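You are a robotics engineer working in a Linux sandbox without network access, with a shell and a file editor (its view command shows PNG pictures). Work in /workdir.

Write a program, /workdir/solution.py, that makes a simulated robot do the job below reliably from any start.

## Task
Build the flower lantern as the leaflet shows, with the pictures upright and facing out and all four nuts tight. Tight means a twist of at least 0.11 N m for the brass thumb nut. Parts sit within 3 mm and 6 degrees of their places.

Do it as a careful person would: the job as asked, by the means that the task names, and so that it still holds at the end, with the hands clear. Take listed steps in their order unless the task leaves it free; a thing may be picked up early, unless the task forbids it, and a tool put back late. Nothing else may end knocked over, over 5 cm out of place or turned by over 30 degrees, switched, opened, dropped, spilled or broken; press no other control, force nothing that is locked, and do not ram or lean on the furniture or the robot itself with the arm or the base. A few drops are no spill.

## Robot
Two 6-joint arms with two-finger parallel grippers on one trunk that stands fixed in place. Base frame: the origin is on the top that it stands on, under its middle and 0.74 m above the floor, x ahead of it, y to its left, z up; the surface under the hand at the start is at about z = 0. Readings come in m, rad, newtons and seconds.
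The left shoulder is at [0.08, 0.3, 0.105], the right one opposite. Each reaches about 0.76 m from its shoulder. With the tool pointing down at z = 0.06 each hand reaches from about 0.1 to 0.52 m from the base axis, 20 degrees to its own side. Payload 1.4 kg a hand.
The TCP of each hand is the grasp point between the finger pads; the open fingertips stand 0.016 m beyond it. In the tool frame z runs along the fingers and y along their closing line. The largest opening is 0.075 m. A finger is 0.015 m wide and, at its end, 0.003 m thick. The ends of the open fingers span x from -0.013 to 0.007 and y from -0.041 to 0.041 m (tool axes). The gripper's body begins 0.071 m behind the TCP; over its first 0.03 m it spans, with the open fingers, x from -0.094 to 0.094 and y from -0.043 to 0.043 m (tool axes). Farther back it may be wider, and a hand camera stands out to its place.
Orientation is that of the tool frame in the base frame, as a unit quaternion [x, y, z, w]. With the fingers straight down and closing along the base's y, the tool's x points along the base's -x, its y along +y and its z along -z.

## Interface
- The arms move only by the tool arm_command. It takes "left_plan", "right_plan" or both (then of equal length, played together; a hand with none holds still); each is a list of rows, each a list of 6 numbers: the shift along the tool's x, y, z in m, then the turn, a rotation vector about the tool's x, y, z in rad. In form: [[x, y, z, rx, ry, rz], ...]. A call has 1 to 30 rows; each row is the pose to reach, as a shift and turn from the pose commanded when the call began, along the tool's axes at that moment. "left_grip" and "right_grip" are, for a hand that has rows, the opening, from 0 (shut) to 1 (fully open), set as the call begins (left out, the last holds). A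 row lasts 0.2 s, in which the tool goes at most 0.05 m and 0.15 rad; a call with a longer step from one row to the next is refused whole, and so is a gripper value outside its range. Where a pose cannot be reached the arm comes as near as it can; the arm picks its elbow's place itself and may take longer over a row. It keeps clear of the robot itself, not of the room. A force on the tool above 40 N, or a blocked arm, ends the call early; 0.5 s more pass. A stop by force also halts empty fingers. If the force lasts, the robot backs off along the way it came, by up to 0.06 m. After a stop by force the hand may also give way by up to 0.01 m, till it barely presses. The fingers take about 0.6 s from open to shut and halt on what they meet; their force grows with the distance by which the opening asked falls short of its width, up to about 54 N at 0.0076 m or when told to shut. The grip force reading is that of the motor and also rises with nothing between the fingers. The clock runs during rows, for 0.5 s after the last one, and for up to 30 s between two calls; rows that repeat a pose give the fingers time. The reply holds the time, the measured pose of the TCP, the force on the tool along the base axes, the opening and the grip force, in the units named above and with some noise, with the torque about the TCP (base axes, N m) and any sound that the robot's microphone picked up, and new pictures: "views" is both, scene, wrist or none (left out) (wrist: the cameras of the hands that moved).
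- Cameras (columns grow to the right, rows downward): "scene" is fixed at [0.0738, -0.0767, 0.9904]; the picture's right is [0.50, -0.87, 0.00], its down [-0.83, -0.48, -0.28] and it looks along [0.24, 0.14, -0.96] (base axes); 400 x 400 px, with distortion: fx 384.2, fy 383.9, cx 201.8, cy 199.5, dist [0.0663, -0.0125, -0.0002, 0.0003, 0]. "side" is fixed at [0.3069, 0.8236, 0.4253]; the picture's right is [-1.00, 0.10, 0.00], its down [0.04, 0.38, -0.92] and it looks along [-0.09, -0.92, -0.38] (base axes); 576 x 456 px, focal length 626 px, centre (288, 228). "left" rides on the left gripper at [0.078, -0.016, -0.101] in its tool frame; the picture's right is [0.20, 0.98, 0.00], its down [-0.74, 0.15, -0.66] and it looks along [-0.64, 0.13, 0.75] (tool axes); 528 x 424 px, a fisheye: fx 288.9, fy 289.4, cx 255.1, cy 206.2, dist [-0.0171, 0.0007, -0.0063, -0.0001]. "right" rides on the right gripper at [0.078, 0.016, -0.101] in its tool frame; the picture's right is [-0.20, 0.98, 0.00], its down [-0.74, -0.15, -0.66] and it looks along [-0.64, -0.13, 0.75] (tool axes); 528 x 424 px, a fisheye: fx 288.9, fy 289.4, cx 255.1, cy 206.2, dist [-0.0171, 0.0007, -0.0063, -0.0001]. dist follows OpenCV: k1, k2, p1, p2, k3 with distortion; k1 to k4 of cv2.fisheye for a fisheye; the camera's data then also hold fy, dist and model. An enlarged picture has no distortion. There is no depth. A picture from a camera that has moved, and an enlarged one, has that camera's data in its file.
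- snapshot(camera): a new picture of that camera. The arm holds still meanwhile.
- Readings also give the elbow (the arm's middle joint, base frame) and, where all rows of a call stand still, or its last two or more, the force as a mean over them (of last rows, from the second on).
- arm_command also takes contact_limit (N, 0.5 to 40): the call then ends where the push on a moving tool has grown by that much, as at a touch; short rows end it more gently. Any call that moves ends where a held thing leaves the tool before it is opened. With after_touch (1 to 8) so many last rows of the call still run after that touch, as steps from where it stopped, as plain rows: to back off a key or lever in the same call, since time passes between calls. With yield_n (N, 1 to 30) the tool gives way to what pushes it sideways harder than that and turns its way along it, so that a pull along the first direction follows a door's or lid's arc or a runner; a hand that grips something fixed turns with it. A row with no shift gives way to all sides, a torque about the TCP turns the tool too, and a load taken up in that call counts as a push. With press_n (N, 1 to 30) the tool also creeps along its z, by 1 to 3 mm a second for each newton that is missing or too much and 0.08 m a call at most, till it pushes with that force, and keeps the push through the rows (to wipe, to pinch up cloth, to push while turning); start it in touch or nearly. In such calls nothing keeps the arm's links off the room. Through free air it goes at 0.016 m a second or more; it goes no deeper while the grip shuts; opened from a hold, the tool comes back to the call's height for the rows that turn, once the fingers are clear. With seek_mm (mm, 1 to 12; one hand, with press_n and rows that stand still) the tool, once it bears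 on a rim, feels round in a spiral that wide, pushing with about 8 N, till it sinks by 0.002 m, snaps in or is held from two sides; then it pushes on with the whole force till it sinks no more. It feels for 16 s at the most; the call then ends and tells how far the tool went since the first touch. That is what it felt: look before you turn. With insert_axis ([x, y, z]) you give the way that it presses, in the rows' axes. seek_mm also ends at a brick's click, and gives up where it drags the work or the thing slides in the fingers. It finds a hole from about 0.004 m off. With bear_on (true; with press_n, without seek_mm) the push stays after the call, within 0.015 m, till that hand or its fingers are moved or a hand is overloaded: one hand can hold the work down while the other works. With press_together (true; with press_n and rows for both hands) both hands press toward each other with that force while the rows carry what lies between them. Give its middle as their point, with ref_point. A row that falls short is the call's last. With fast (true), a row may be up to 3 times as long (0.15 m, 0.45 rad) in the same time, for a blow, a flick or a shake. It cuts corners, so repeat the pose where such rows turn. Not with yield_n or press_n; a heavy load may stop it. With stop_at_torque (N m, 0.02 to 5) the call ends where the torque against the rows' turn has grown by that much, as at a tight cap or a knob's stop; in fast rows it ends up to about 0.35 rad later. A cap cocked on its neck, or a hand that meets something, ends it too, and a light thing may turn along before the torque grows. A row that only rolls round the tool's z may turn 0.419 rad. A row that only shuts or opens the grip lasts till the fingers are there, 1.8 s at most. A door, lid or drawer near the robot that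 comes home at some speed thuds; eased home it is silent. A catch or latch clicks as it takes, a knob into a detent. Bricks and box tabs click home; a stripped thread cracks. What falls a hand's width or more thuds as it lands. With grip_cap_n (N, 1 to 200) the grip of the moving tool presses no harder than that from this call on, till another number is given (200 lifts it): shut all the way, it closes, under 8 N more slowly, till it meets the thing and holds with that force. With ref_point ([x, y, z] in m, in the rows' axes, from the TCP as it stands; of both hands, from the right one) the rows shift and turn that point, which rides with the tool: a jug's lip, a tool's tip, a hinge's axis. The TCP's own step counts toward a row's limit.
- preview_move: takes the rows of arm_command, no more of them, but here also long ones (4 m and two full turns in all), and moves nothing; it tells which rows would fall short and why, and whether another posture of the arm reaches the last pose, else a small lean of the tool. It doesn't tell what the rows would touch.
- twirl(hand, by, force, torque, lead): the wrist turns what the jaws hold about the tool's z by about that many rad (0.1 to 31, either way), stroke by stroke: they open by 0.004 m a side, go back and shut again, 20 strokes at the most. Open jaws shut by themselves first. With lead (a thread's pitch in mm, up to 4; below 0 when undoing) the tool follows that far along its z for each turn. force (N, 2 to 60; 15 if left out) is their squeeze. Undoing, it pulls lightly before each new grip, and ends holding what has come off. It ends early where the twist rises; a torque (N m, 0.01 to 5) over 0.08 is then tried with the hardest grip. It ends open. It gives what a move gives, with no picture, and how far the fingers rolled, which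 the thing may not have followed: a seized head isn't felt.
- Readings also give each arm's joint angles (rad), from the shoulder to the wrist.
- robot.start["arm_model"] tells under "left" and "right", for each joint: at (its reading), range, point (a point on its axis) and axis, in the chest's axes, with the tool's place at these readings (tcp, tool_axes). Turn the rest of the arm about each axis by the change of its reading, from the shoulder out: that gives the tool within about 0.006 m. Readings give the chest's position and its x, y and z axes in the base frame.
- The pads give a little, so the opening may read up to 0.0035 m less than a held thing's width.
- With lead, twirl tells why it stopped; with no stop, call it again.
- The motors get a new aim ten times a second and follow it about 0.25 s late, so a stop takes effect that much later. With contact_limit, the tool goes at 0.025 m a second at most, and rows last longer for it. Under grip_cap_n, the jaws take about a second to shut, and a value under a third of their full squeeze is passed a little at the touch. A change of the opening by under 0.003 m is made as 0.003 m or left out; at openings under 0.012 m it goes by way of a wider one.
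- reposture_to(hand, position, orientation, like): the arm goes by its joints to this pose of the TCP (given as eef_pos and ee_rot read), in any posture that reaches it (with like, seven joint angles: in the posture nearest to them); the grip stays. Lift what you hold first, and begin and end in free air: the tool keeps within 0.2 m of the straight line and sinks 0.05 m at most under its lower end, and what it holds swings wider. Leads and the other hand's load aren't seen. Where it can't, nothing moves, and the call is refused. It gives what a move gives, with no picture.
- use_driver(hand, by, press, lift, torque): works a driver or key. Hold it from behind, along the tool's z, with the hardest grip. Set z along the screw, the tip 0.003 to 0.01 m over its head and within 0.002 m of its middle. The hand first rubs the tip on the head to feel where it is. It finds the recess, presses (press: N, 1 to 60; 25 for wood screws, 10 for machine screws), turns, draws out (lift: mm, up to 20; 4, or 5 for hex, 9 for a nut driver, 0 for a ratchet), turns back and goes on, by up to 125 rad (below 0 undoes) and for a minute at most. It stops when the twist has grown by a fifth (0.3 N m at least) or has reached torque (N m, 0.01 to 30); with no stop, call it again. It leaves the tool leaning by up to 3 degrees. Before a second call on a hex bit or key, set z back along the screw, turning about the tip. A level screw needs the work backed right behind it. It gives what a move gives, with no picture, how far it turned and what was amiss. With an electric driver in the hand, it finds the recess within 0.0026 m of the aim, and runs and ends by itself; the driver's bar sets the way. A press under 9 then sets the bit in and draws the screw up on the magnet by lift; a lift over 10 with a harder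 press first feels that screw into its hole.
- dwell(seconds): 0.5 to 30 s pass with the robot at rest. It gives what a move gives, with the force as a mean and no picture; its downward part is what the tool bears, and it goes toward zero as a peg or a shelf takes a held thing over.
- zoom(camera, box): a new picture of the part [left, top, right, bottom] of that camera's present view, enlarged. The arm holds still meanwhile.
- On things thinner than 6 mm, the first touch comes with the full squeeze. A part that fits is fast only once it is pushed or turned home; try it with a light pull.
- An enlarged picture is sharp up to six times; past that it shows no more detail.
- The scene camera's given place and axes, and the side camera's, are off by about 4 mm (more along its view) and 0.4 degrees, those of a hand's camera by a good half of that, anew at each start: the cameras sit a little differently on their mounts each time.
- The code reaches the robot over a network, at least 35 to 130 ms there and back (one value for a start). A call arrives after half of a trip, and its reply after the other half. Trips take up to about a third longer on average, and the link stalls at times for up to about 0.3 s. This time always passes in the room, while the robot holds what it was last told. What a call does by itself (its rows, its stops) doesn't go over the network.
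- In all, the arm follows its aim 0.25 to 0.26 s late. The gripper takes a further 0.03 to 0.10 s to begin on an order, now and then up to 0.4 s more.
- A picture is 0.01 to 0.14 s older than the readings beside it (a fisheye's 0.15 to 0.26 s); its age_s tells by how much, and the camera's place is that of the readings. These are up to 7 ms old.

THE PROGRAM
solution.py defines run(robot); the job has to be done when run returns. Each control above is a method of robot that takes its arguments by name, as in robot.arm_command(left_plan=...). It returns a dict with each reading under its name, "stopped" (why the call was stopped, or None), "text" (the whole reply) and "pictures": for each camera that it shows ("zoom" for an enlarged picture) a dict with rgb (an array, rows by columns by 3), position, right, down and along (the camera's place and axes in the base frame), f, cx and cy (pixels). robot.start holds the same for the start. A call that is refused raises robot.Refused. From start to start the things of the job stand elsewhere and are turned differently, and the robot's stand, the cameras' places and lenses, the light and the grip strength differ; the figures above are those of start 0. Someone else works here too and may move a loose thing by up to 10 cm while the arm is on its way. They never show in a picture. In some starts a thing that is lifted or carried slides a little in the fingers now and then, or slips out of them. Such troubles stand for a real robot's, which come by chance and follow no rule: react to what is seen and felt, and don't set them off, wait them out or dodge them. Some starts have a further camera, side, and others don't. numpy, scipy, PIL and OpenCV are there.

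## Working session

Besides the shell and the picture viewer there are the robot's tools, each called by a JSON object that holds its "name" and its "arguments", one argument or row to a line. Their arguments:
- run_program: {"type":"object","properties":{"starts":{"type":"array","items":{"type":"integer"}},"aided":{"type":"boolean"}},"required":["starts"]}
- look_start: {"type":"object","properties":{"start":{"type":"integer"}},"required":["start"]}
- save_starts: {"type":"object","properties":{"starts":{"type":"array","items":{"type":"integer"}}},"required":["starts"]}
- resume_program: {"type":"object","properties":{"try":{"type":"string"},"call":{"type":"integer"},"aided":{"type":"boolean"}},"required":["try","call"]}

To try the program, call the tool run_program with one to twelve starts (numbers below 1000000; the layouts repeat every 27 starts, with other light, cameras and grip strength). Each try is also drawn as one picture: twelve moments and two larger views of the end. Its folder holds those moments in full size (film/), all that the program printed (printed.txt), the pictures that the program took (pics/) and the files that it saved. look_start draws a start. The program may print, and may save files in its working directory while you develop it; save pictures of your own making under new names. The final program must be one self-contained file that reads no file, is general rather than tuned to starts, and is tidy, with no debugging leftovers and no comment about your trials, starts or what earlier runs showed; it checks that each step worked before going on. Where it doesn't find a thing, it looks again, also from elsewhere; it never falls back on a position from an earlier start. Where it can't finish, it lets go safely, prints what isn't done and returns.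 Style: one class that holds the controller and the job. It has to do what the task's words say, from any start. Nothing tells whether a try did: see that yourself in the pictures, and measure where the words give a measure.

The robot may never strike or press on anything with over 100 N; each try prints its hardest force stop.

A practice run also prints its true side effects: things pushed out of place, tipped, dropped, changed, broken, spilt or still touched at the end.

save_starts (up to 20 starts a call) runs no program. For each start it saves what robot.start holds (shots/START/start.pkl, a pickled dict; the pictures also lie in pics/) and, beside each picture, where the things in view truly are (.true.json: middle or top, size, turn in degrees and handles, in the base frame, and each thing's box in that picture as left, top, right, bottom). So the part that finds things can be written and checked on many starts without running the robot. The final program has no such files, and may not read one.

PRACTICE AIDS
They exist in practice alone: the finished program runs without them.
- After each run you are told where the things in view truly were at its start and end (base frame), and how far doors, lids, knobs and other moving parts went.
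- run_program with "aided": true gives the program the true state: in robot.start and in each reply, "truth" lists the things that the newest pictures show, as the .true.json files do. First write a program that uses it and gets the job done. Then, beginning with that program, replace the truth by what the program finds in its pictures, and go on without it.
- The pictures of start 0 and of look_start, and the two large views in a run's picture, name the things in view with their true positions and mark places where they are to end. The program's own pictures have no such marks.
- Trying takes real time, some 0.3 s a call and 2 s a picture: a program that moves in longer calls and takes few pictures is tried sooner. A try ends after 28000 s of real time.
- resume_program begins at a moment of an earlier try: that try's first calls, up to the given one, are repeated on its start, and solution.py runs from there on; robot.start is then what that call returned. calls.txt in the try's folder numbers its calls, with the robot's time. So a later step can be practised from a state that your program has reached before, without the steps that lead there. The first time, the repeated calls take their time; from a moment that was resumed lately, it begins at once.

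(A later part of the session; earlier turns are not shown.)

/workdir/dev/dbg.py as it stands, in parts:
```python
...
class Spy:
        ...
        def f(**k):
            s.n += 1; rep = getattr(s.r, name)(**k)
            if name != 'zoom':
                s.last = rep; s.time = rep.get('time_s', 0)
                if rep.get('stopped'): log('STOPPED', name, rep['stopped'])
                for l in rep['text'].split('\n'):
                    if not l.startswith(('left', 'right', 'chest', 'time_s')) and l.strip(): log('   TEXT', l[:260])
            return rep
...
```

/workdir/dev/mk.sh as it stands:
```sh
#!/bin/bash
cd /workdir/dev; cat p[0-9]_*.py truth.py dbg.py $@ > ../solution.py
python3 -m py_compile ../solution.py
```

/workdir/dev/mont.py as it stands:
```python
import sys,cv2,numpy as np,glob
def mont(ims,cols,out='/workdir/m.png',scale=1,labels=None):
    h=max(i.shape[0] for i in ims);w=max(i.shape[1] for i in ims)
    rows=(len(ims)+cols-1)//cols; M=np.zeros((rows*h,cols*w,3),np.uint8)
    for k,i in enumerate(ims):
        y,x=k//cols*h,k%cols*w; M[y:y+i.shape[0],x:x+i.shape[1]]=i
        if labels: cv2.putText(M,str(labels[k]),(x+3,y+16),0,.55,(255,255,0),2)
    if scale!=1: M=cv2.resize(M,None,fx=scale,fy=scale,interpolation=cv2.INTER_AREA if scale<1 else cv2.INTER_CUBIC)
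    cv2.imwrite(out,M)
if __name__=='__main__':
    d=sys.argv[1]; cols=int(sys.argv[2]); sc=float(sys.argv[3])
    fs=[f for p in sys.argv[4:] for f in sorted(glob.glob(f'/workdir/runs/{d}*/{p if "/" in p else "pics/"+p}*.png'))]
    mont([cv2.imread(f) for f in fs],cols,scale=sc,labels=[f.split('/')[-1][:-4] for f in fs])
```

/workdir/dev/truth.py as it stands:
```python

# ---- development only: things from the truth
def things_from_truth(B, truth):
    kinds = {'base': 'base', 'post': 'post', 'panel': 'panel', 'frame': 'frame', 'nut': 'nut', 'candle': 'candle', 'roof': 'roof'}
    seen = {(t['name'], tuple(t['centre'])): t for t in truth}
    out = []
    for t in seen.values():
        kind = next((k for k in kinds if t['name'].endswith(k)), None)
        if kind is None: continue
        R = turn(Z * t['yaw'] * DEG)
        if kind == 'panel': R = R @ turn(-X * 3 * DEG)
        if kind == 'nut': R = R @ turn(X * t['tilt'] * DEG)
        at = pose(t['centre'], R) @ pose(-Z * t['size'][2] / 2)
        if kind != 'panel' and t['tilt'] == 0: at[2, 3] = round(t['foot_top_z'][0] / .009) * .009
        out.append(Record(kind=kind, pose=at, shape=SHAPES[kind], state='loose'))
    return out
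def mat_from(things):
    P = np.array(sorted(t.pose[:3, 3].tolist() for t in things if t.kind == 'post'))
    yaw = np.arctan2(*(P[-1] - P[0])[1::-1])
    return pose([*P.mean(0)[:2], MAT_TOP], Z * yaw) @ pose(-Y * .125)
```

```bash
cd /workdir
head -62 runs/008_start3/printed.txt | cut -c1-230; grep -E 'calibrated|IN HAND' runs/008_start8/printed.txt | head -6; ls runs/008_start3/dbg runs/008_start3/*.pkl | tr '\n' ' '
cat > dev/dm.py <<'E'
import sys,glob,cv2
from mont import mont
d=glob.glob(f'/workdir/runs/{sys.argv[1]}')[0]; cols=int(sys.argv[2]); sc=float(sys.argv[3]); fs=[]
for a in sys.argv[4:]:
    lo,hi=(a.split('-')+[a])[:2]
    for n in range(int(lo),int(hi)+1): fs+=(glob.glob(f'{d}/dbg/{n:04d}.jpg') or sorted(glob.glob(f'{d}/pics/{n:03d}_*.png')))[:1]
mont([cv2.imread(f) for f in fs],cols,scale=sc,labels=[f.split('/')[-1][:-4] for f in fs]); print(len(fs))
E
```

```text
[5 0s 8r]    TEXT taken
[5 0s 8r] 16 things
[7 14s 13r]    grid left [-4.97 -2.99 -3.82]mm [ 0.25 -3.51 -1.14]deg 1.0 sd [ 0.29  0.24  0.22]
[7 14s 13r] anchor left True
[9 17s 16r]    grid left [-0.47  7.02 -3.7 ]mm [-0.37  0.07 -0.05]deg 1.0 sd [ 0.33  0.27  0.27]
[11 21s 20r]    grid left [-0.35  1.68 -0.05]mm [-0.14  0.03  0.  ]deg 1.0 sd [ 0.31  0.41  0.29]
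[13 26s 24r]    grid left [-0.55  1.13  0.23]mm [ 0.03 -0.06  0.29]deg 1.0 sd [ 0.23  0.21  0.21]
[15 30s 28r]    grid left [-0.81 -0.63 -0.58]mm [-0.07 -0.01  0.12]deg 1.0 sd [ 0.53  0.34  0.47]
[17 33s 31r]    grid left [-0.35  0.22 -0.23]mm [-0.05 -0.14 -0.18]deg 1.0 sd [ 0.18  0.24  0.23]
[19 37s 35r]    grid left [-0.28  0.06 -0.12]mm [ 0.13 -0.01 -0.12]deg 1.0 sd [ 0.3   0.28  0.2 ]
[19 37s 35r] calibrated left foot [-10.19  -2.35  -0.92]mm [-0.24 -0.67 -0.05]deg off [ 0.46  0.25  0.46 -2.59  1.62 -1.45] mount [-0.77  1.31 -0.96]mm [-0.01  0.04  0.11]deg sd [ 0.72  1.33  0.97] lash [-0.11 -0.03  0.01 -0.02 -0
[19 37s 35r] STATE saved
[22 39s 38r]    grid left [ 0.51  0.1   0.16]mm [-0.06  0.02  0.03]deg 1.0 sd [ 0.22  0.23  0.18]
[22 39s 39r]    fit post loose [ 0.01  0.05 -0.02]mm [ 0.   -0.13 -0.16]deg share 0.93 268 sd [ 0.12  0.08  0.16]
[29 46s 44r]    settled 0.58 bias [ 1.14  5.07 -5.15 -0.01  2.65  2.85] F [-1.1  1.1 -1.6]
[31 46s 46r]    grid left [-0.12  1.15 -0.03]mm [ 0.02 -0.12 -0.24]deg 1.0 sd [ 0.18  0.19  0.16]
[31 46s 46r]    fit post loose [ 0.45  0.13  0.06]mm [ 0.04  0.01 -0.44]deg share 0.84 268 sd [ 0.13  0.09  0.13]
[38 52s 51r]    settled 0.97 bias [ 1.91  2.41 -2.42  0.77  2.26  4.18] F [ 0.   0.9  0.5]
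[40 52s 52r]    grid left [ 0.39 -0.35  0.16]mm [-0.09  0.07  0.42]deg 1.0 sd [ 0.15  0.18  0.16]
[40 52s 53r]    fit post loose [-0.45 -0.11  0.01]mm [ 0.01  0.01  0.16]deg share 0.9 268 sd [ 0.12  0.09  0.08]
[41 55s 57r] opening 0.0176 27.6
[43 55s 59r]    grid left [-0.01 -0.33 -0.14]mm [ 0.02 -0.   -0.14]deg 1.0 sd [ 0.17  0.16  0.16]
[43 55s 59r]    fit post held [-0.21  0.72  0.02]mm [-0.11  0.04  0.05]deg share 0.89 184 sd [ 0.16  0.11  0.19]
[43 55s 59r] IN HAND [ 1.75  0.4  -0.82]mm [ 0.09  0.19  0.38]deg 0.89
[46 57s 66r]    grid left [-0.34  0.23 -0.27]mm [ 0.09  0.08 -0.29]deg 1.0 sd [ 0.17  0.18  0.16]
[46 57s 66r]    fit post held [-0.05  0.05  0.66]mm [ 0.05 -0.23  0.06]deg share 0.88 184 sd [ 0.15  0.1   0.19]
[46 57s 66r] IN HAND [ 1.52  0.45 -1.44]mm [ 0.02 -0.04  0.35]deg 0.88
[47 60s 71r] STATE saved
[50 60s 74r]    grid left [-0.55 -1.32  0.34]mm [ 0.17  0.2  -0.22]deg 1.0 sd [ 0.9   0.65  0.54]
[50 60s 74r]    fit post held [-0.09  0.09  0.3 ]mm [-0.09 -0.06  0.06]deg share 0.8 217 sd [ 0.13  0.09  0.2 ]
[50 60s 74r] IN HAND [ 1.47  0.53 -1.75]mm [ 0.08 -0.1   0.25]deg 0.8
[50 60s 74r]    fit base loose [-0.02  0.    0.06]mm [ 0.05 -0.04  0.07]deg share 0.8 184 sd [ 0.12  0.12  0.16]
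[50 60s 74r] REL [ -1.94  -2.89 132.2 ]mm [-0.26 -0.25 -0.1 ]deg F [-0.3  0.1 -0.9] cmd-read [ 1.88  1.15 -2.15]
[57 66s 83r]    settled 1.59 bias [-2.07  0.59 -2.3  -0.86 -2.15 -0.82] F [-3.4  2.6 -3.7]
[60 66s 87r]    grid left [ 1.44  0.1  -0.02]mm [ 0.   -0.05  0.36]deg 1.0 sd [ 0.83  0.6   0.5 ]
[60 66s 87r]    fit post held [-0.04 -0.    0.07]mm [ 0.03 -0.12  0.1 ]deg share 0.8 218 sd [ 0.14  0.09  0.2 ]
[60 66s 87r] IN HAND [ 1.48  0.53 -1.83]mm [ 0.01 -0.22  0.17]deg 0.8
[60 66s 87r]    fit base loose [-0.04 -0.11  0.05]mm [ 0.06  0.04  0.01]deg share 0.79 163 sd [ 0.12  0.13  0.18]
[60 66s 87r] REL [  1.21  -0.55 124.86]mm [-0.45 -0.31  0.52]deg F [-3.4  2.6 -3.7] cmd-read [-0.2  -1.01 -0.  ]
[67 72s 97r]    settled 1.2 bias [-1.27  1.49 -5.05  3.29 -1.83 -0.74] F [ 0.3  0.8 -1.2]
[70 72s 99r]    grid left [ 0.42  0.26  0.52]mm [ 0.07  0.14 -0.04]deg 1.0 sd [ 0.74  0.56  0.46]
[70 72s 99r]    fit post held [ 0.02  0.04 -0.06]mm [ 0.06 -0.09  0.07]deg share 0.78 222 sd [ 0.13  0.09  0.19]
[70 72s 99r] IN HAND [ 1.48  0.57 -1.77]mm [-0.07 -0.31  0.13]deg 0.78
[70 72s 99r]    fit base loose [-0.05  0.05  0.05]mm [-0.1   0.03 -0.03]deg share 0.82 147 sd [ 0.12  0.13  0.17]
[70 72s 99r] REL [ -0.22  -0.82 120.03]mm [ 0.08 -0.02  0.06]deg F [ 0.3  0.8 -1.2] cmd-read [-0.83 -0.94  2.49]
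[77 78s 108r]    settled 0.68 bias [ 0.12 -3.88 -0.14 -0.85 -1.02 -0.91] F [ 0.7 -0.6  0.6]
[80 78s 110r]    grid left [ 0.4  -0.19  0.2 ]mm [ 0.02  0.13 -0.  ]deg 1.0 sd [ 0.77  0.56  0.48]
[80 78s 111r]    fit post held [-0.02 -0.01 -0.01]mm [-0.01  0.07 -0.02]deg share 0.79 221 sd [ 0.13  0.09  0.2 ]
[80 78s 111r] IN HAND [ 1.5   0.57 -1.77]mm [-0.06 -0.24  0.15]deg 0.79
[80 78s 111r]    fit base loose [ 0.01  0.04  0.05]mm [ 0.05 -0.03 -0.02]deg share 0.84 150 sd [ 0.12  0.13  0.17]
[80 78s 111r] REL [  0.63  -0.76 120.48]mm [-0.17  0.23  0.08]deg F [ 0.7 -0.6  0.6] cmd-read [-1.   -0.58  1.28]
[85 80s 116r]    grid left [ 0.51 -0.14  0.18]mm [-0.03  0.05  0.05]deg 1.0 sd [ 0.75  0.55  0.48]
[85 80s 116r]    fit post held [ 0.02 -0.04 -0.05]mm [-0.02 -0.05 -0.02]deg share 0.78 223 sd [ 0.13  0.09  0.19]
[85 80s 116r] IN HAND [ 1.5   0.52 -1.71]mm [-0.03 -0.3   0.16]deg 0.78
[85 80s 116r]    fit base loose [-0.05  0.03  0.04]mm [ 0.01  0.01 -0.03]deg share 0.81 134 sd [ 0.12  0.12  0.17]
[85 80s 116r] REL [ -0.12  -0.02 113.76]mm [ 0.01  0.26 -0.22]deg F [ 2.2 -0.3  0.6] cmd-read [-0.61 -0.49  1.71]
[90 82s 123r]    grid left [ 0.43 -0.11  0.39]mm [ 0.06  0.05 -0.04]deg 1.0 sd [ 0.68  0.49  0.47]
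[90 82s 123r]    fit post held [ 0.06 -0.01 -0.04]mm [ 0.03 -0.05 -0.02]deg share 0.83 229 sd [ 0.13  0.09  0.19]
[90 82s 123r] IN HAND [ 1.46  0.51 -1.65]mm [-0.05 -0.34  0.19]deg 0.83
[90 82s 123r]    fit base loose [-0.   -0.07  0.01]mm [-0.07  0.02  0.05]deg share 0.8 133 sd [ 0.12  0.12  0.17]
[90 82s 123r] REL [ -0.01  -0.23 100.14]mm [-0.1  -0.1  -0.24]deg F [ 1.5  0.6  1. ] cmd-read [-0.12 -0.77  1.62]
[95 84s 130r]    grid left [-0.06 -0.5   0.36]mm [ 0.11  0.16 -0.03]deg 0.99 sd [ 0.38  0.35  0.34]
[19 33s 31r] calibrated right foot [-5.35 -5.72 -0.24]mm [-0.16 -0.85  0.02]deg off [ 0.11  0.58 -0.02 -1.25 -0.51  5.07] mount [-1.17  0.19 -0.32]mm [-0.05 -0.18  0.1 ]deg sd [ 0.68  0.62  0.57] lash [ 0.03 -0.01 -0.04 -0.04 -0.05 -0.06]
[43 52s 57r] IN HAND [-0.81  0.46  0.55]mm [-0.48  0.26 -0.13]deg 0.84
[46 54s 65r] IN HAND [-1.52  0.54  0.8 ]mm [-0.49 -0.18 -0.21]deg 0.87
[50 58s 74r] IN HAND [-1.58  0.51  0.83]mm [-0.43 -0.2  -0.11]deg 0.86
[58 62s 85r] IN HAND [-1.6   0.5   0.78]mm [-0.36 -0.24 -0.01]deg 0.88
[68 68s 97r] IN HAND [-1.65  0.5   0.82]mm [-0.34 -0.22  0.04]deg 0.84
runs/008_start3/state110.pkl runs/008_start3/state19.pkl runs/008_start3/state47.pkl  runs/008_start3/dbg: 0021.jpg 0022.jpg 0030.jpg 0031.jpg 0039.jpg 0040.jpg 0042.jpg 0043.jpg 0045.jpg 0046.jpg 0048.jpg 0049.jpg 0050.jpg 0058.jpg 0059.jpg 0060.jpg 0068.jpg 0069.jpg 0070.jpg 0078.jpg 0079.jpg 0080.jpg 0083.jpg 0084.jpg 0085.jpg 0088.jpg 0089.jpg 0090.jpg 0093.jpg 0094.jpg 0095.jpg 0098.jpg 0099.jpg 0100.jpg 0103.jpg 0104.jpg 0105.jpg 0109.jpg 0110.jpg 
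```

```bash
cd /workdir/dev; ls -la; wc -l p*.py
```

```text
total 944
drwxr-xr-x 2 agent agent   4096 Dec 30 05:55 .
drwxr-xr-x 8 agent agent   4096 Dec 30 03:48 ..
-rw-r--r-- 1 agent agent   2933 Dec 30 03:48 basic.py
-rw-r--r-- 1 agent agent 774528 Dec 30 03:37 cal.pkl
-rw-r--r-- 1 agent agent   2293 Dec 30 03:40 cal.py
-rw-r--r-- 1 agent agent   2283 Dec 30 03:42 cal2.py
-rw-r--r-- 1 agent agent   4341 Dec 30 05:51 dbg.py
-rw-r--r-- 1 agent agent    436 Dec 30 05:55 dm.py
-rw-r--r-- 1 agent agent   1218 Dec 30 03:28 e1.py
-rw-r--r-- 1 agent agent    943 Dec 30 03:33 e2.py
-rw-r--r-- 1 agent agent   2393 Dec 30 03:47 e3.py
-rw-r--r-- 1 agent agent   2446 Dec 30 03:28 kin.py
-rwxr-xr-x 1 agent agent    118 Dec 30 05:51 mk.sh
-rw-r--r-- 1 agent agent    853 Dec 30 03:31 mont.py
-rw-r--r-- 1 agent agent   1772 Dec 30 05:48 off.py
-rw-r--r-- 1 agent agent  15614 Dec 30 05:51 p0_head.py
-rw-r--r-- 1 agent agent  12407 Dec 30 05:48 p1_arm.py
-rw-r--r-- 1 agent agent  15917 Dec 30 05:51 p2_see.py
-rw-r--r-- 1 agent agent   6699 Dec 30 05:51 p3_look.py
-rw-r--r-- 1 agent agent   2608 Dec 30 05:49 p4_plan.py
-rw-r--r-- 1 agent agent   1615 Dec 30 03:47 pic.py
-rw-r--r-- 1 agent agent    358 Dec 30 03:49 show.py
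-rw-r--r-- 1 agent agent    809 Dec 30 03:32 t1.py
-rw-r--r-- 1 agent agent   2142 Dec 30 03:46 t2.py
-rw-r--r-- 1 agent agent   2355 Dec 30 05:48 t3.py
-rw-r--r-- 1 agent agent   2789 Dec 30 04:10 t4.py
-rw-r--r-- 1 agent agent    741 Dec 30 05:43 t5.py
-rw-r--r-- 1 agent agent   1198 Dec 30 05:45 t6.py
-rw-r--r-- 1 agent agent    587 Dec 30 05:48 t7.py
-rw-r--r-- 1 agent agent    938 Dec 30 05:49 t8.py
-rw-r--r-- 1 agent agent   1054 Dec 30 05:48 truth.py
-rw-r--r-- 1 agent agent   4676 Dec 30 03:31 vis0.py
-rw-r--r-- 1 agent agent   3876 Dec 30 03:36 vis1.py
-rw-r--r-- 1 agent agent   2647 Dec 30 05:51 x1.py
  315 p0_head.py
  219 p1_arm.py
  245 p2_see.py
  115 p3_look.py
   40 p4_plan.py
   29 pic.py
  963 total
```

```bash
cd /workdir/dev; cat p0_head.py
```

```text
"""Builds the flower lantern: candle, posts, panels, top frame, nuts, roof.

The arms' readings are degrees off, so each hand camera is located on the grid of the cutting mat, and an
error model of each arm is learnt from that as the job goes on. Parts are located by fitting their edges in
enlarged pictures. All poses are 4 x 4 matrices in the base frame; a part's origin is the middle of its foot.
"""
import functools
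import itertools
from types import SimpleNamespace as Record

import cv2
import numpy as np
from scipy import ndimage
from scipy.spatial import ConvexHull
from scipy.spatial.transform import Rotation

MM, DEG = 1e-3, np.pi / 180
X, Y, Z = np.eye(3)
HANDS = {"left": 1.0, "right": -1.0}

# The arm: shoulder, link lengths, joint ranges, and the gripper's offset from its roll axis.
FOOT, SHOULDER = np.array([0.06, 0.3, 0.105]), 0.02
UPPER, FORE, BEND = 0.264, np.hypot(0.245, 0.06), np.arctan2(0.06, 0.245)
WRIST, TOOL = 0.074, np.array([0.044, 0.0, 0.1662])
Q_MIN = np.array([-2.583, -1.5359, 0.0349, -1.5359, 0.0349, -2.0595])
Q_MAX = np.array([3.019, 2.0595, 3.0543, 1.5359, 3.1067, 2.0595])
FULL_OPENING, FINGER_END = 0.075, 0.016
STICTION, BACKLASH = np.array([4.0, 3.5, 4.0, 5.0, 4.0, 4.0]) * 1e-3, 0.1 * DEG

# An arm's error model, with the expected size of each term: the pose of its foot, each joint's offset, gain,
# backlash and passing play, the sag of the three pitch joints, and the pose of its camera on the mount.
FOOT_ERROR, OFFSET, GAIN, LASH, PLAY, SAG, MOUNT = [slice(a, b) for a, b in itertools.pairwise((0, 6, 12, 18, 24, 30, 33, 39))]
ERROR_SIZES = np.repeat([7 * MM, 0.7 * DEG, 1.8 * DEG, 0.007, 0.08 * DEG, 0.06 * DEG, 0.02, 2.5 * MM, 0.3 * DEG],
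                        [3, 3, 6, 6, 6, 6, 3, 3, 3])
Q_USUAL = np.array([0.0, 0.1, 1.5, 1.2, 1.57, 0.0])

# The mat, and the lines of its grid that are printed half a millimetre off the pitch.
MAT_HALF, MAT_TOP, PITCH = np.array([0.14, 0.30]), 0.009, 0.02
LEAFLET_GAP, LEAFLET_LEAN = 0.015, 30 * DEG
ODD_LINES = ([-1, 6], [-14, -13, -1, 1, 3, 8, 13, 14])

# The kit.
BASE, PLATE, POCKET, POCKET_FLOOR, RECESS, RECESS_FLOOR = 0.13, 0.0219, 0.0192, 0.016, 0.0201, 0.018
SPAN, ROD, THREAD, ROD_TOP = 0.09, 0.00235, 0.118, 0.135
POST, POST_H, GROOVE, CORE, BORE = 0.018, 0.102, 0.0044, 0.01, 0.003
PANEL, PANEL_T, PANEL_H = 0.079, 0.0031, 0.095
FRAME, FRAME_T, WINDOW, HOLE = 0.1201, 0.0079, 0.056, 0.00315
NUT, NUT_H, NUT_FLAT, NUT_CH, NUT_BORE, COLLAR, COLLAR_H = 0.0091, 0.014, 0.008, 0.0127, 0.0025, 0.005, 0.004
CANDLE, CANDLE_H = 0.0191, 0.0412
ROOF, LIP, LIP_H, EAVES, KNOB, KNOB_FOOT, ROOF_H = 0.0657, 0.054, 0.006, 0.0096, 0.008, 0.029, 0.041


def turn(vector):
    return cv2.Rodrigues(np.array(vector, float))[0]


def pose(position=(0, 0, 0), rotation=None):
    matrix = np.eye(4)
    matrix[:3, 3] = position
    if rotation is not None:
        matrix[:3, :3] = turn(rotation) if np.ndim(rotation) == 1 else rotation
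    return matrix


def spin(axis, angles):
    """Turns about the x, y or z axis (0, 1, 2), one for each angle."""
    i, j = (axis + 1) % 3, (axis + 2) % 3
    matrix = np.tile(np.eye(4), (*np.shape(angles), 1, 1))
    matrix[..., i, i] = matrix[..., j, j] = np.cos(angles)
    matrix[..., j, i], matrix[..., i, j] = np.sin(angles), -np.sin(angles)
    return matrix


def leaning(position, heading, lean):
    """The tool with its fingers down, leaning toward a heading; its camera is then behind it."""
    return pose(position) @ spin(2, heading) @ spin(1, np.pi - lean)


def inverse(a):
    return np.linalg.inv(a)


def place(a, points):
    return np.asarray(points, float) @ a[:3, :3].T + a[:3, 3]


def nudge(a, step):
    """Shifts a pose and turns it about its own origin, both along the base axes."""
    return pose(a[:3, 3] + step[:3], turn(step[3:]) @ a[:3, :3])


def gap(a, b):
    """The step that nudges pose a onto pose b."""
    return np.r_[b[:3, 3] - a[:3, 3], Rotation.from_matrix(b[:3, :3] @ a[:3, :3].T).as_rotvec()]


def line(a, b, shift=0.01, angle=0.1):
    """The poses on the straight way from a to b, a left out, at most a shift and an angle apart."""
    step = gap(a, b)
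    count = int(max(np.linalg.norm(step[:3]) / shift, np.linalg.norm(step[3:]) / angle)) + 1
    return np.array([nudge(a, step * (i + 1) / count) for i in range(count)])


def unit(v):
    return v / (np.linalg.norm(v, axis=-1, keepdims=True) + 1e-12)


def wrap(angle, period=2 * np.pi):
    return (angle + period / 2) % period - period / 2


def yaw_of(a):
    return np.arctan2(a[1, 0] - a[0, 1], a[0, 0] + a[1, 1])


def tilt_of(a):
    return np.arccos(np.clip(a[2, 2], -1, 1))


def spread(shift, angle, axes=None):
    """The covariance of a pose from standard deviations along and about the given axes."""
    axes = np.kron(np.eye(2), np.eye(3) if axes is None else axes[:3, :3])
    return axes @ np.diag(np.r_[np.ones(3) * shift, np.ones(3) * angle] ** 2) @ axes.T


def square(side, at=(0, 0), other=None):
    return np.array([[1, 1], [-1, 1], [-1, -1], [1, -1]]) * [side / 2, (other or side) / 2] + at


def circle(radius, at=(0, 0), count=24):
    angles = np.arange(count) * 2 * np.pi / count
    return np.c_[np.cos(angles), np.sin(angles)] * radius + at


def prism(polygon, z0, z1):
    return np.array([[*corner, z] for corner in polygon for z in (z0, z1)])


def solid(corners):
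    """The planes of the convex hull of some corners."""
    return np.unique(ConvexHull(corners).equations.round(6), axis=0)


def dots(corners, spacing=0.005):
    """Points all over the convex hull of some corners."""
    points = []
    for a, b, c in corners[ConvexHull(corners).simplices]:
        a, b, c = min((a, b, c), (b, c, a), (c, a, b), key=lambda t: np.linalg.norm(t[1] - t[2]))
        u, v = [np.linspace(0, 1, int(np.linalg.norm(d) / spacing * 2) + 2) for d in (b - a, c - b)]
        points.append((a + u[:, None, None] * (b - a + v[:, None] * (c - b))).reshape(-1, 3))
    points = np.concatenate(points)
    points = points[np.argsort(-np.linalg.norm(points - corners.mean(0), axis=1))]
    return points[np.unique(np.round(points / spacing), axis=0, return_index=True)[1]]


def body(bodies, **more):
    """A rigid body made of convex solids, each given by its corners."""
    return Record(corners=np.concatenate(bodies), solids=[solid(corners) for corners in bodies],
                  dots=np.concatenate([dots(corners) for corners in bodies]), **more)


def edge(a, b, face_a, face_b, rounding=0.0, spacing=0.004):
    """Samples of an edge between two faces: point, tangent, both normals and the rounding radius."""
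    a, b = np.array(a, float), np.array(b, float)
    count = int(np.linalg.norm(b - a) / spacing + 0.37) + 1
    return [np.r_[a + (b - a) * (i + 0.5) / count, unit(b - a), face_a, face_b, rounding] for i in range(count)]


def rim(polygon, z, face=Z, wall=True, rounding=0.0, spacing=0.004):
    """The edges round a level face; without a wall, they show only where the face does."""
    rows = []
    for a, b in zip(polygon, np.roll(polygon, -1, axis=0)):
        side = unit(np.cross([*(b - a), 0], Z))
        rows += edge([*a, z], [*b, z], face, side if wall else face, rounding, spacing)
    return rows


def block(polygon, z0, z1, rounding=0.0, spacing=0.004):
    """All edges of an upright prism."""
    rows = rim(polygon, z1, Z, True, rounding, spacing) + rim(polygon, z0, -Z, True, rounding, spacing)
    for a, b, c in zip(np.roll(polygon, 1, axis=0), polygon, np.roll(polygon, -1, axis=0)):
        sides = unit(np.cross([[*(b - a), 0], [*(c - b), 0]], Z))
        rows += edge([*b, z0], [*b, z1], *sides, rounding, spacing)
    return rows


def barrel(radius, z0, z1, at=(0, 0), spacing=0.004):
    """The two outlines of an upright cylinder: its axis, rounded by its radius."""
    return [row for side in (1, -1) for row in edge([*at, z0], [*at, z1], 0 * Z, side * Z, radius, spacing)]


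def kit_shapes():
    """For each kind of part: its edge samples and the convex solids that it fills."""
    rods = square(SPAN)
    base = block(square(BASE), 0, PLATE, 0.4 * MM, 0.008) + rim(circle(RECESS), PLATE, wall=False, spacing=1)
    for at in rods:
        base += rim(square(POCKET, at), PLATE, wall=False, spacing=0.006)
        base += barrel(ROD, THREAD + MM, ROD_TOP - 2 * MM, at, 0.002) + barrel(ROD, PLATE + 0.01, THREAD, at, 0.012)
        base += rim(circle(ROD - MM, at, 8), ROD_TOP, wall=False)

    post = rim(circle(BORE, count=12), POST_H, wall=False)
    far, near, core = POST / 2, GROOVE / 2, CORE / 2
    for quarter in range(4):
        r = turn(Z * quarter * np.pi / 2)
        u, v = r[:, 0], r[:, 1]
        post += edge(far * (u + v), far * (u + v) + POST_H * Z, u, v, 0.5 * MM, 0.006)
        for side in (v, -v):
            lip, corner = far * u + near * side, far * (u + side)
            post += edge(lip, lip + POST_H * Z, u, u, 0.0, 0.01)
            post += edge(lip, corner, u, -Z, 0.5 * MM, 0.002)
            post += edge(lip + POST_H * Z, corner + POST_H * Z, u, Z, 0.5 * MM, 0.002)
            post += edge(lip + POST_H * Z, core * u + near * side + POST_H * Z, Z, Z, 0.0, 0.003)
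        post += edge(core * u - near * v + POST_H * Z, core * u + near * v + POST_H * Z, Z, Z, 0.0, 0.003)

    frame = block(square(FRAME), 0, FRAME_T, 0.4 * MM, 0.006) + rim(square(WINDOW), FRAME_T, wall=False, spacing=0.006)
    for at in rods:
        frame += rim(circle(HOLE, at, 12), FRAME_T, wall=False)
    arm, width = (FRAME + WINDOW) / 4, (FRAME - WINDOW) / 2
    bars = [square(width, (s * arm, 0), FRAME) for s in (1, -1)] + [square(FRAME, (0, s * arm), width) for s in (1, -1)]

    nut = rim(circle(NUT_FLAT), NUT_H, wall=False) + rim(circle(NUT_BORE, count=16), NUT_H, wall=False)
    nut += rim(circle(NUT), NUT_CH) + rim(circle(NUT), COLLAR_H, -Z) + barrel(NUT, COLLAR_H, NUT_CH, spacing=0.0015)
    nut += rim(circle(NUT_BORE, count=16), 0, -Z, wall=False) + rim(circle(COLLAR), 0, -Z, wall=False)

    candle = rim(circle(CANDLE, count=32), CANDLE_H, rounding=1.5 * MM) + rim(circle(CANDLE, count=32), 0, -Z, rounding=MM)
    candle += barrel(CANDLE, 0.003, CANDLE_H - 0.003, spacing=0.003)

    roof = rim(square(ROOF), EAVES, rounding=0.4 * MM) + rim(square(ROOF), LIP_H, -Z, rounding=0.4 * MM)
    roof += rim(circle(KNOB), ROOF_H, rounding=1.5 * MM) + barrel(KNOB, KNOB_FOOT + MM, ROOF_H - 2 * MM, spacing=0.0015)

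    sheet = square(PANEL, other=PANEL_T)
    parts = dict(
        base=(base, [prism(square(BASE), 0, PLATE)] + [prism(circle(ROD, at, 6), PLATE, ROD_TOP) for at in rods]),
        post=(post, [prism(square(POST), 0, POST_H)]),
        panel=(block(sheet, 0, PANEL_H, 0.2 * MM), [prism(sheet, 0, PANEL_H)]),
        frame=(frame, [prism(bar, 0, FRAME_T) for bar in bars]),
        nut=(nut, [prism(circle(NUT, count=10), COLLAR_H, NUT_H), prism(circle(COLLAR, count=6), 0, COLLAR_H)]),
        candle=(candle, [prism(circle(CANDLE, count=10), 0, CANDLE_H), prism(square(0.008), CANDLE_H, 0.061)]),
        roof=(roof, [np.r_[prism(square(ROOF), LIP_H, EAVES), prism(square(LIP), 0, MM), prism(square(0.02), 0.02, 0.023)],
                     prism(circle(KNOB, count=8), 0.023, ROOF_H)]))
    return {kind: body(bodies, edges=np.array(rows)) for kind, (rows, bodies) in parts.items()}


@functools.lru_cache(maxsize=None)
def gripper_shape(side, opening_mm):
    """The hand in its tool frame: the fingers' ends, their roots, rail, motors, camera and strut."""
    def slab(x0, x1, y0, y1, z):
        return [[x, y, z] for x in (x0, x1) for y in (y0, y1)]

    half, eye = opening_mm / 2, -18 * side
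    ends = [slab(-5.5, 7, s * half, s * (half + 2.5), 16) + slab(-33, 7, s * half, s * (half + 6.5), -12) for s in (1, -1)]
    roots = [end[4:] + slab(-96, 8, s * (half + 1), s * (half + 24), -50) + slab(-96, 8, s * half, s * (half + 25), -69)
             for s, end in zip((1, -1), ends)]
    rest = [slab(-97, 8, -38, 38, -58) + slab(-97, 8, -43, 43, -72) + slab(-97, 8, -43, 43, -86),
            np.r_[prism(circle(31, (-44, 0), 8), -140, -86), slab(-93, -70, -25, 25, -108)],
            prism(circle(88, (-44, 0), 8), -230, -136),
            slab(70, 104, eye - 15, eye + 15, -112) + slab(86, 90, eye - 15, eye + 15, -129) + slab(84, 94, eye - 15, eye + 15, -95),
            slab(-14, -13, -6, 6, -117) + slab(-14, -13, -6, 6, -127) + slab(75, 76, eye - 5, eye + 5, -108) + slab(75, 76, eye - 5, eye + 5, -118)]
    bodies = [np.array(corners) * MM for corners in ends + roots + rest]
    return Record(corners=np.concatenate(bodies), solids=[solid(corners) for corners in bodies])


SHAPES = kit_shapes()
MAT_SPOTS = np.array([[x, y, 0] for x in np.arange(-0.13, 0.135, 0.02) for y in np.arange(-0.29, 0.295, 0.02)])
MAT_EDGES = np.array(rim(square(2 * MAT_HALF[0], other=2 * MAT_HALF[1]), 0, spacing=0.008))
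POLE = dots(np.r_[prism(circle(0.05, (-0.005, 0), 8), 0, 0.05), prism(circle(0.03, (-0.08, 0), 8), 0.35, 0.4)], 0.015)


def grasp(spot, heading, lean, lowest):
    """The tool's pose that pinches over a spot, with the lowest corner of its fingertips at a given height."""
    tool = leaning([*spot, 0], heading, lean) @ pose([0.001, 0, -0.011])
    return pose(Z * (lowest - place(tool, [[0.007, 0, FINGER_END], [-0.0055, 0, FINGER_END]])[:, 2].min())) @ tool


def handling(width, force, symmetry, drop, spots, headings, leans, best_lean, tips):
    """How a kind of part is held, how many turns leave it looking the same, and how far it is lowered into place."""
    options = list(itertools.product(spots, headings, leans, tips))
    return Record(width=width, force=force, turns=spin(2, np.arange(symmetry) * 2 * np.pi / symmetry), drop=drop,
                  grasps=np.array([grasp(spot, heading * DEG, lean * DEG, tip) for spot, heading, lean, tip in options]),
                  costs=np.array([abs(lean - best_lean) / 20 + 0.3 * (spots.index(spot) > 0) + 0.3 * tips.index(tip)
                                  for spot, _, lean, tip in options]))


COUNTS = dict(base=1, candle=1, post=4, panel=4, frame=1, nut=4, roof=1)
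MIDDLE, BAR = [(0, 0)], (FRAME + WINDOW) / 4
HANDLING = dict(
    candle=handling(2 * CANDLE, 20, 24, 0.075, MIDDLE, [0], range(0, 50, 5), 15, [0.022, 0.03]),
    post=handling(POST, 30, 4, 0.124, MIDDLE, [0], range(5, 60, 5), 15, [0.06, 0.072]),
    panel=handling(PANEL_T, 30, 1, 0.101, MIDDLE + [(0.012, 0), (-0.012, 0)], [0, 180], range(-45, 60, 5), 15, [0.072, 0.06]),
    frame=handling((FRAME - WINDOW) / 2, 50, 4, 0.024, [(0, BAR)], [0, 180], range(0, 45, 5), 5, [-0.004]),
    nut=handling(2 * NUT, 25, 24, 0.016, MIDDLE, [0], range(0, 50, 5), 10, [0.003]),
    roof=handling(2 * KNOB, 40, 4, 0.02, MIDDLE, range(0, 90, 15), range(0, 45, 5), 10, [0.027]))
ROOM = 0.016


class Trouble(Exception):
    """A step that did not work out."""


class LanternBuilder:
    """The controller of both arms, and the job."""

    def __init__(self, robot):
        self.robot, self.rng = robot, np.random.default_rng(0)
        self.mat, self.things, self.base, self.stopped = None, [], None, None
        self.arms = {}
        for name, side in HANDS.items():
            lens = self.make_view(name, robot.start["pictures"][name])
            self.arms[name] = Record(name=name, side=side, lens=lens, q=None, lash=np.zeros(6), bias=np.zeros(6),
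                                     error=np.zeros(len(ERROR_SIZES)), cov=np.diag(ERROR_SIZES ** 2),
                                     anchored=False, held=None, in_hand=None, width=FULL_OPENING)
        self.take_readings(robot.start)
        for arm in self.arms.values():
            arm.command, arm.mount = arm.read, inverse(arm.read) @ arm.lens.read
```

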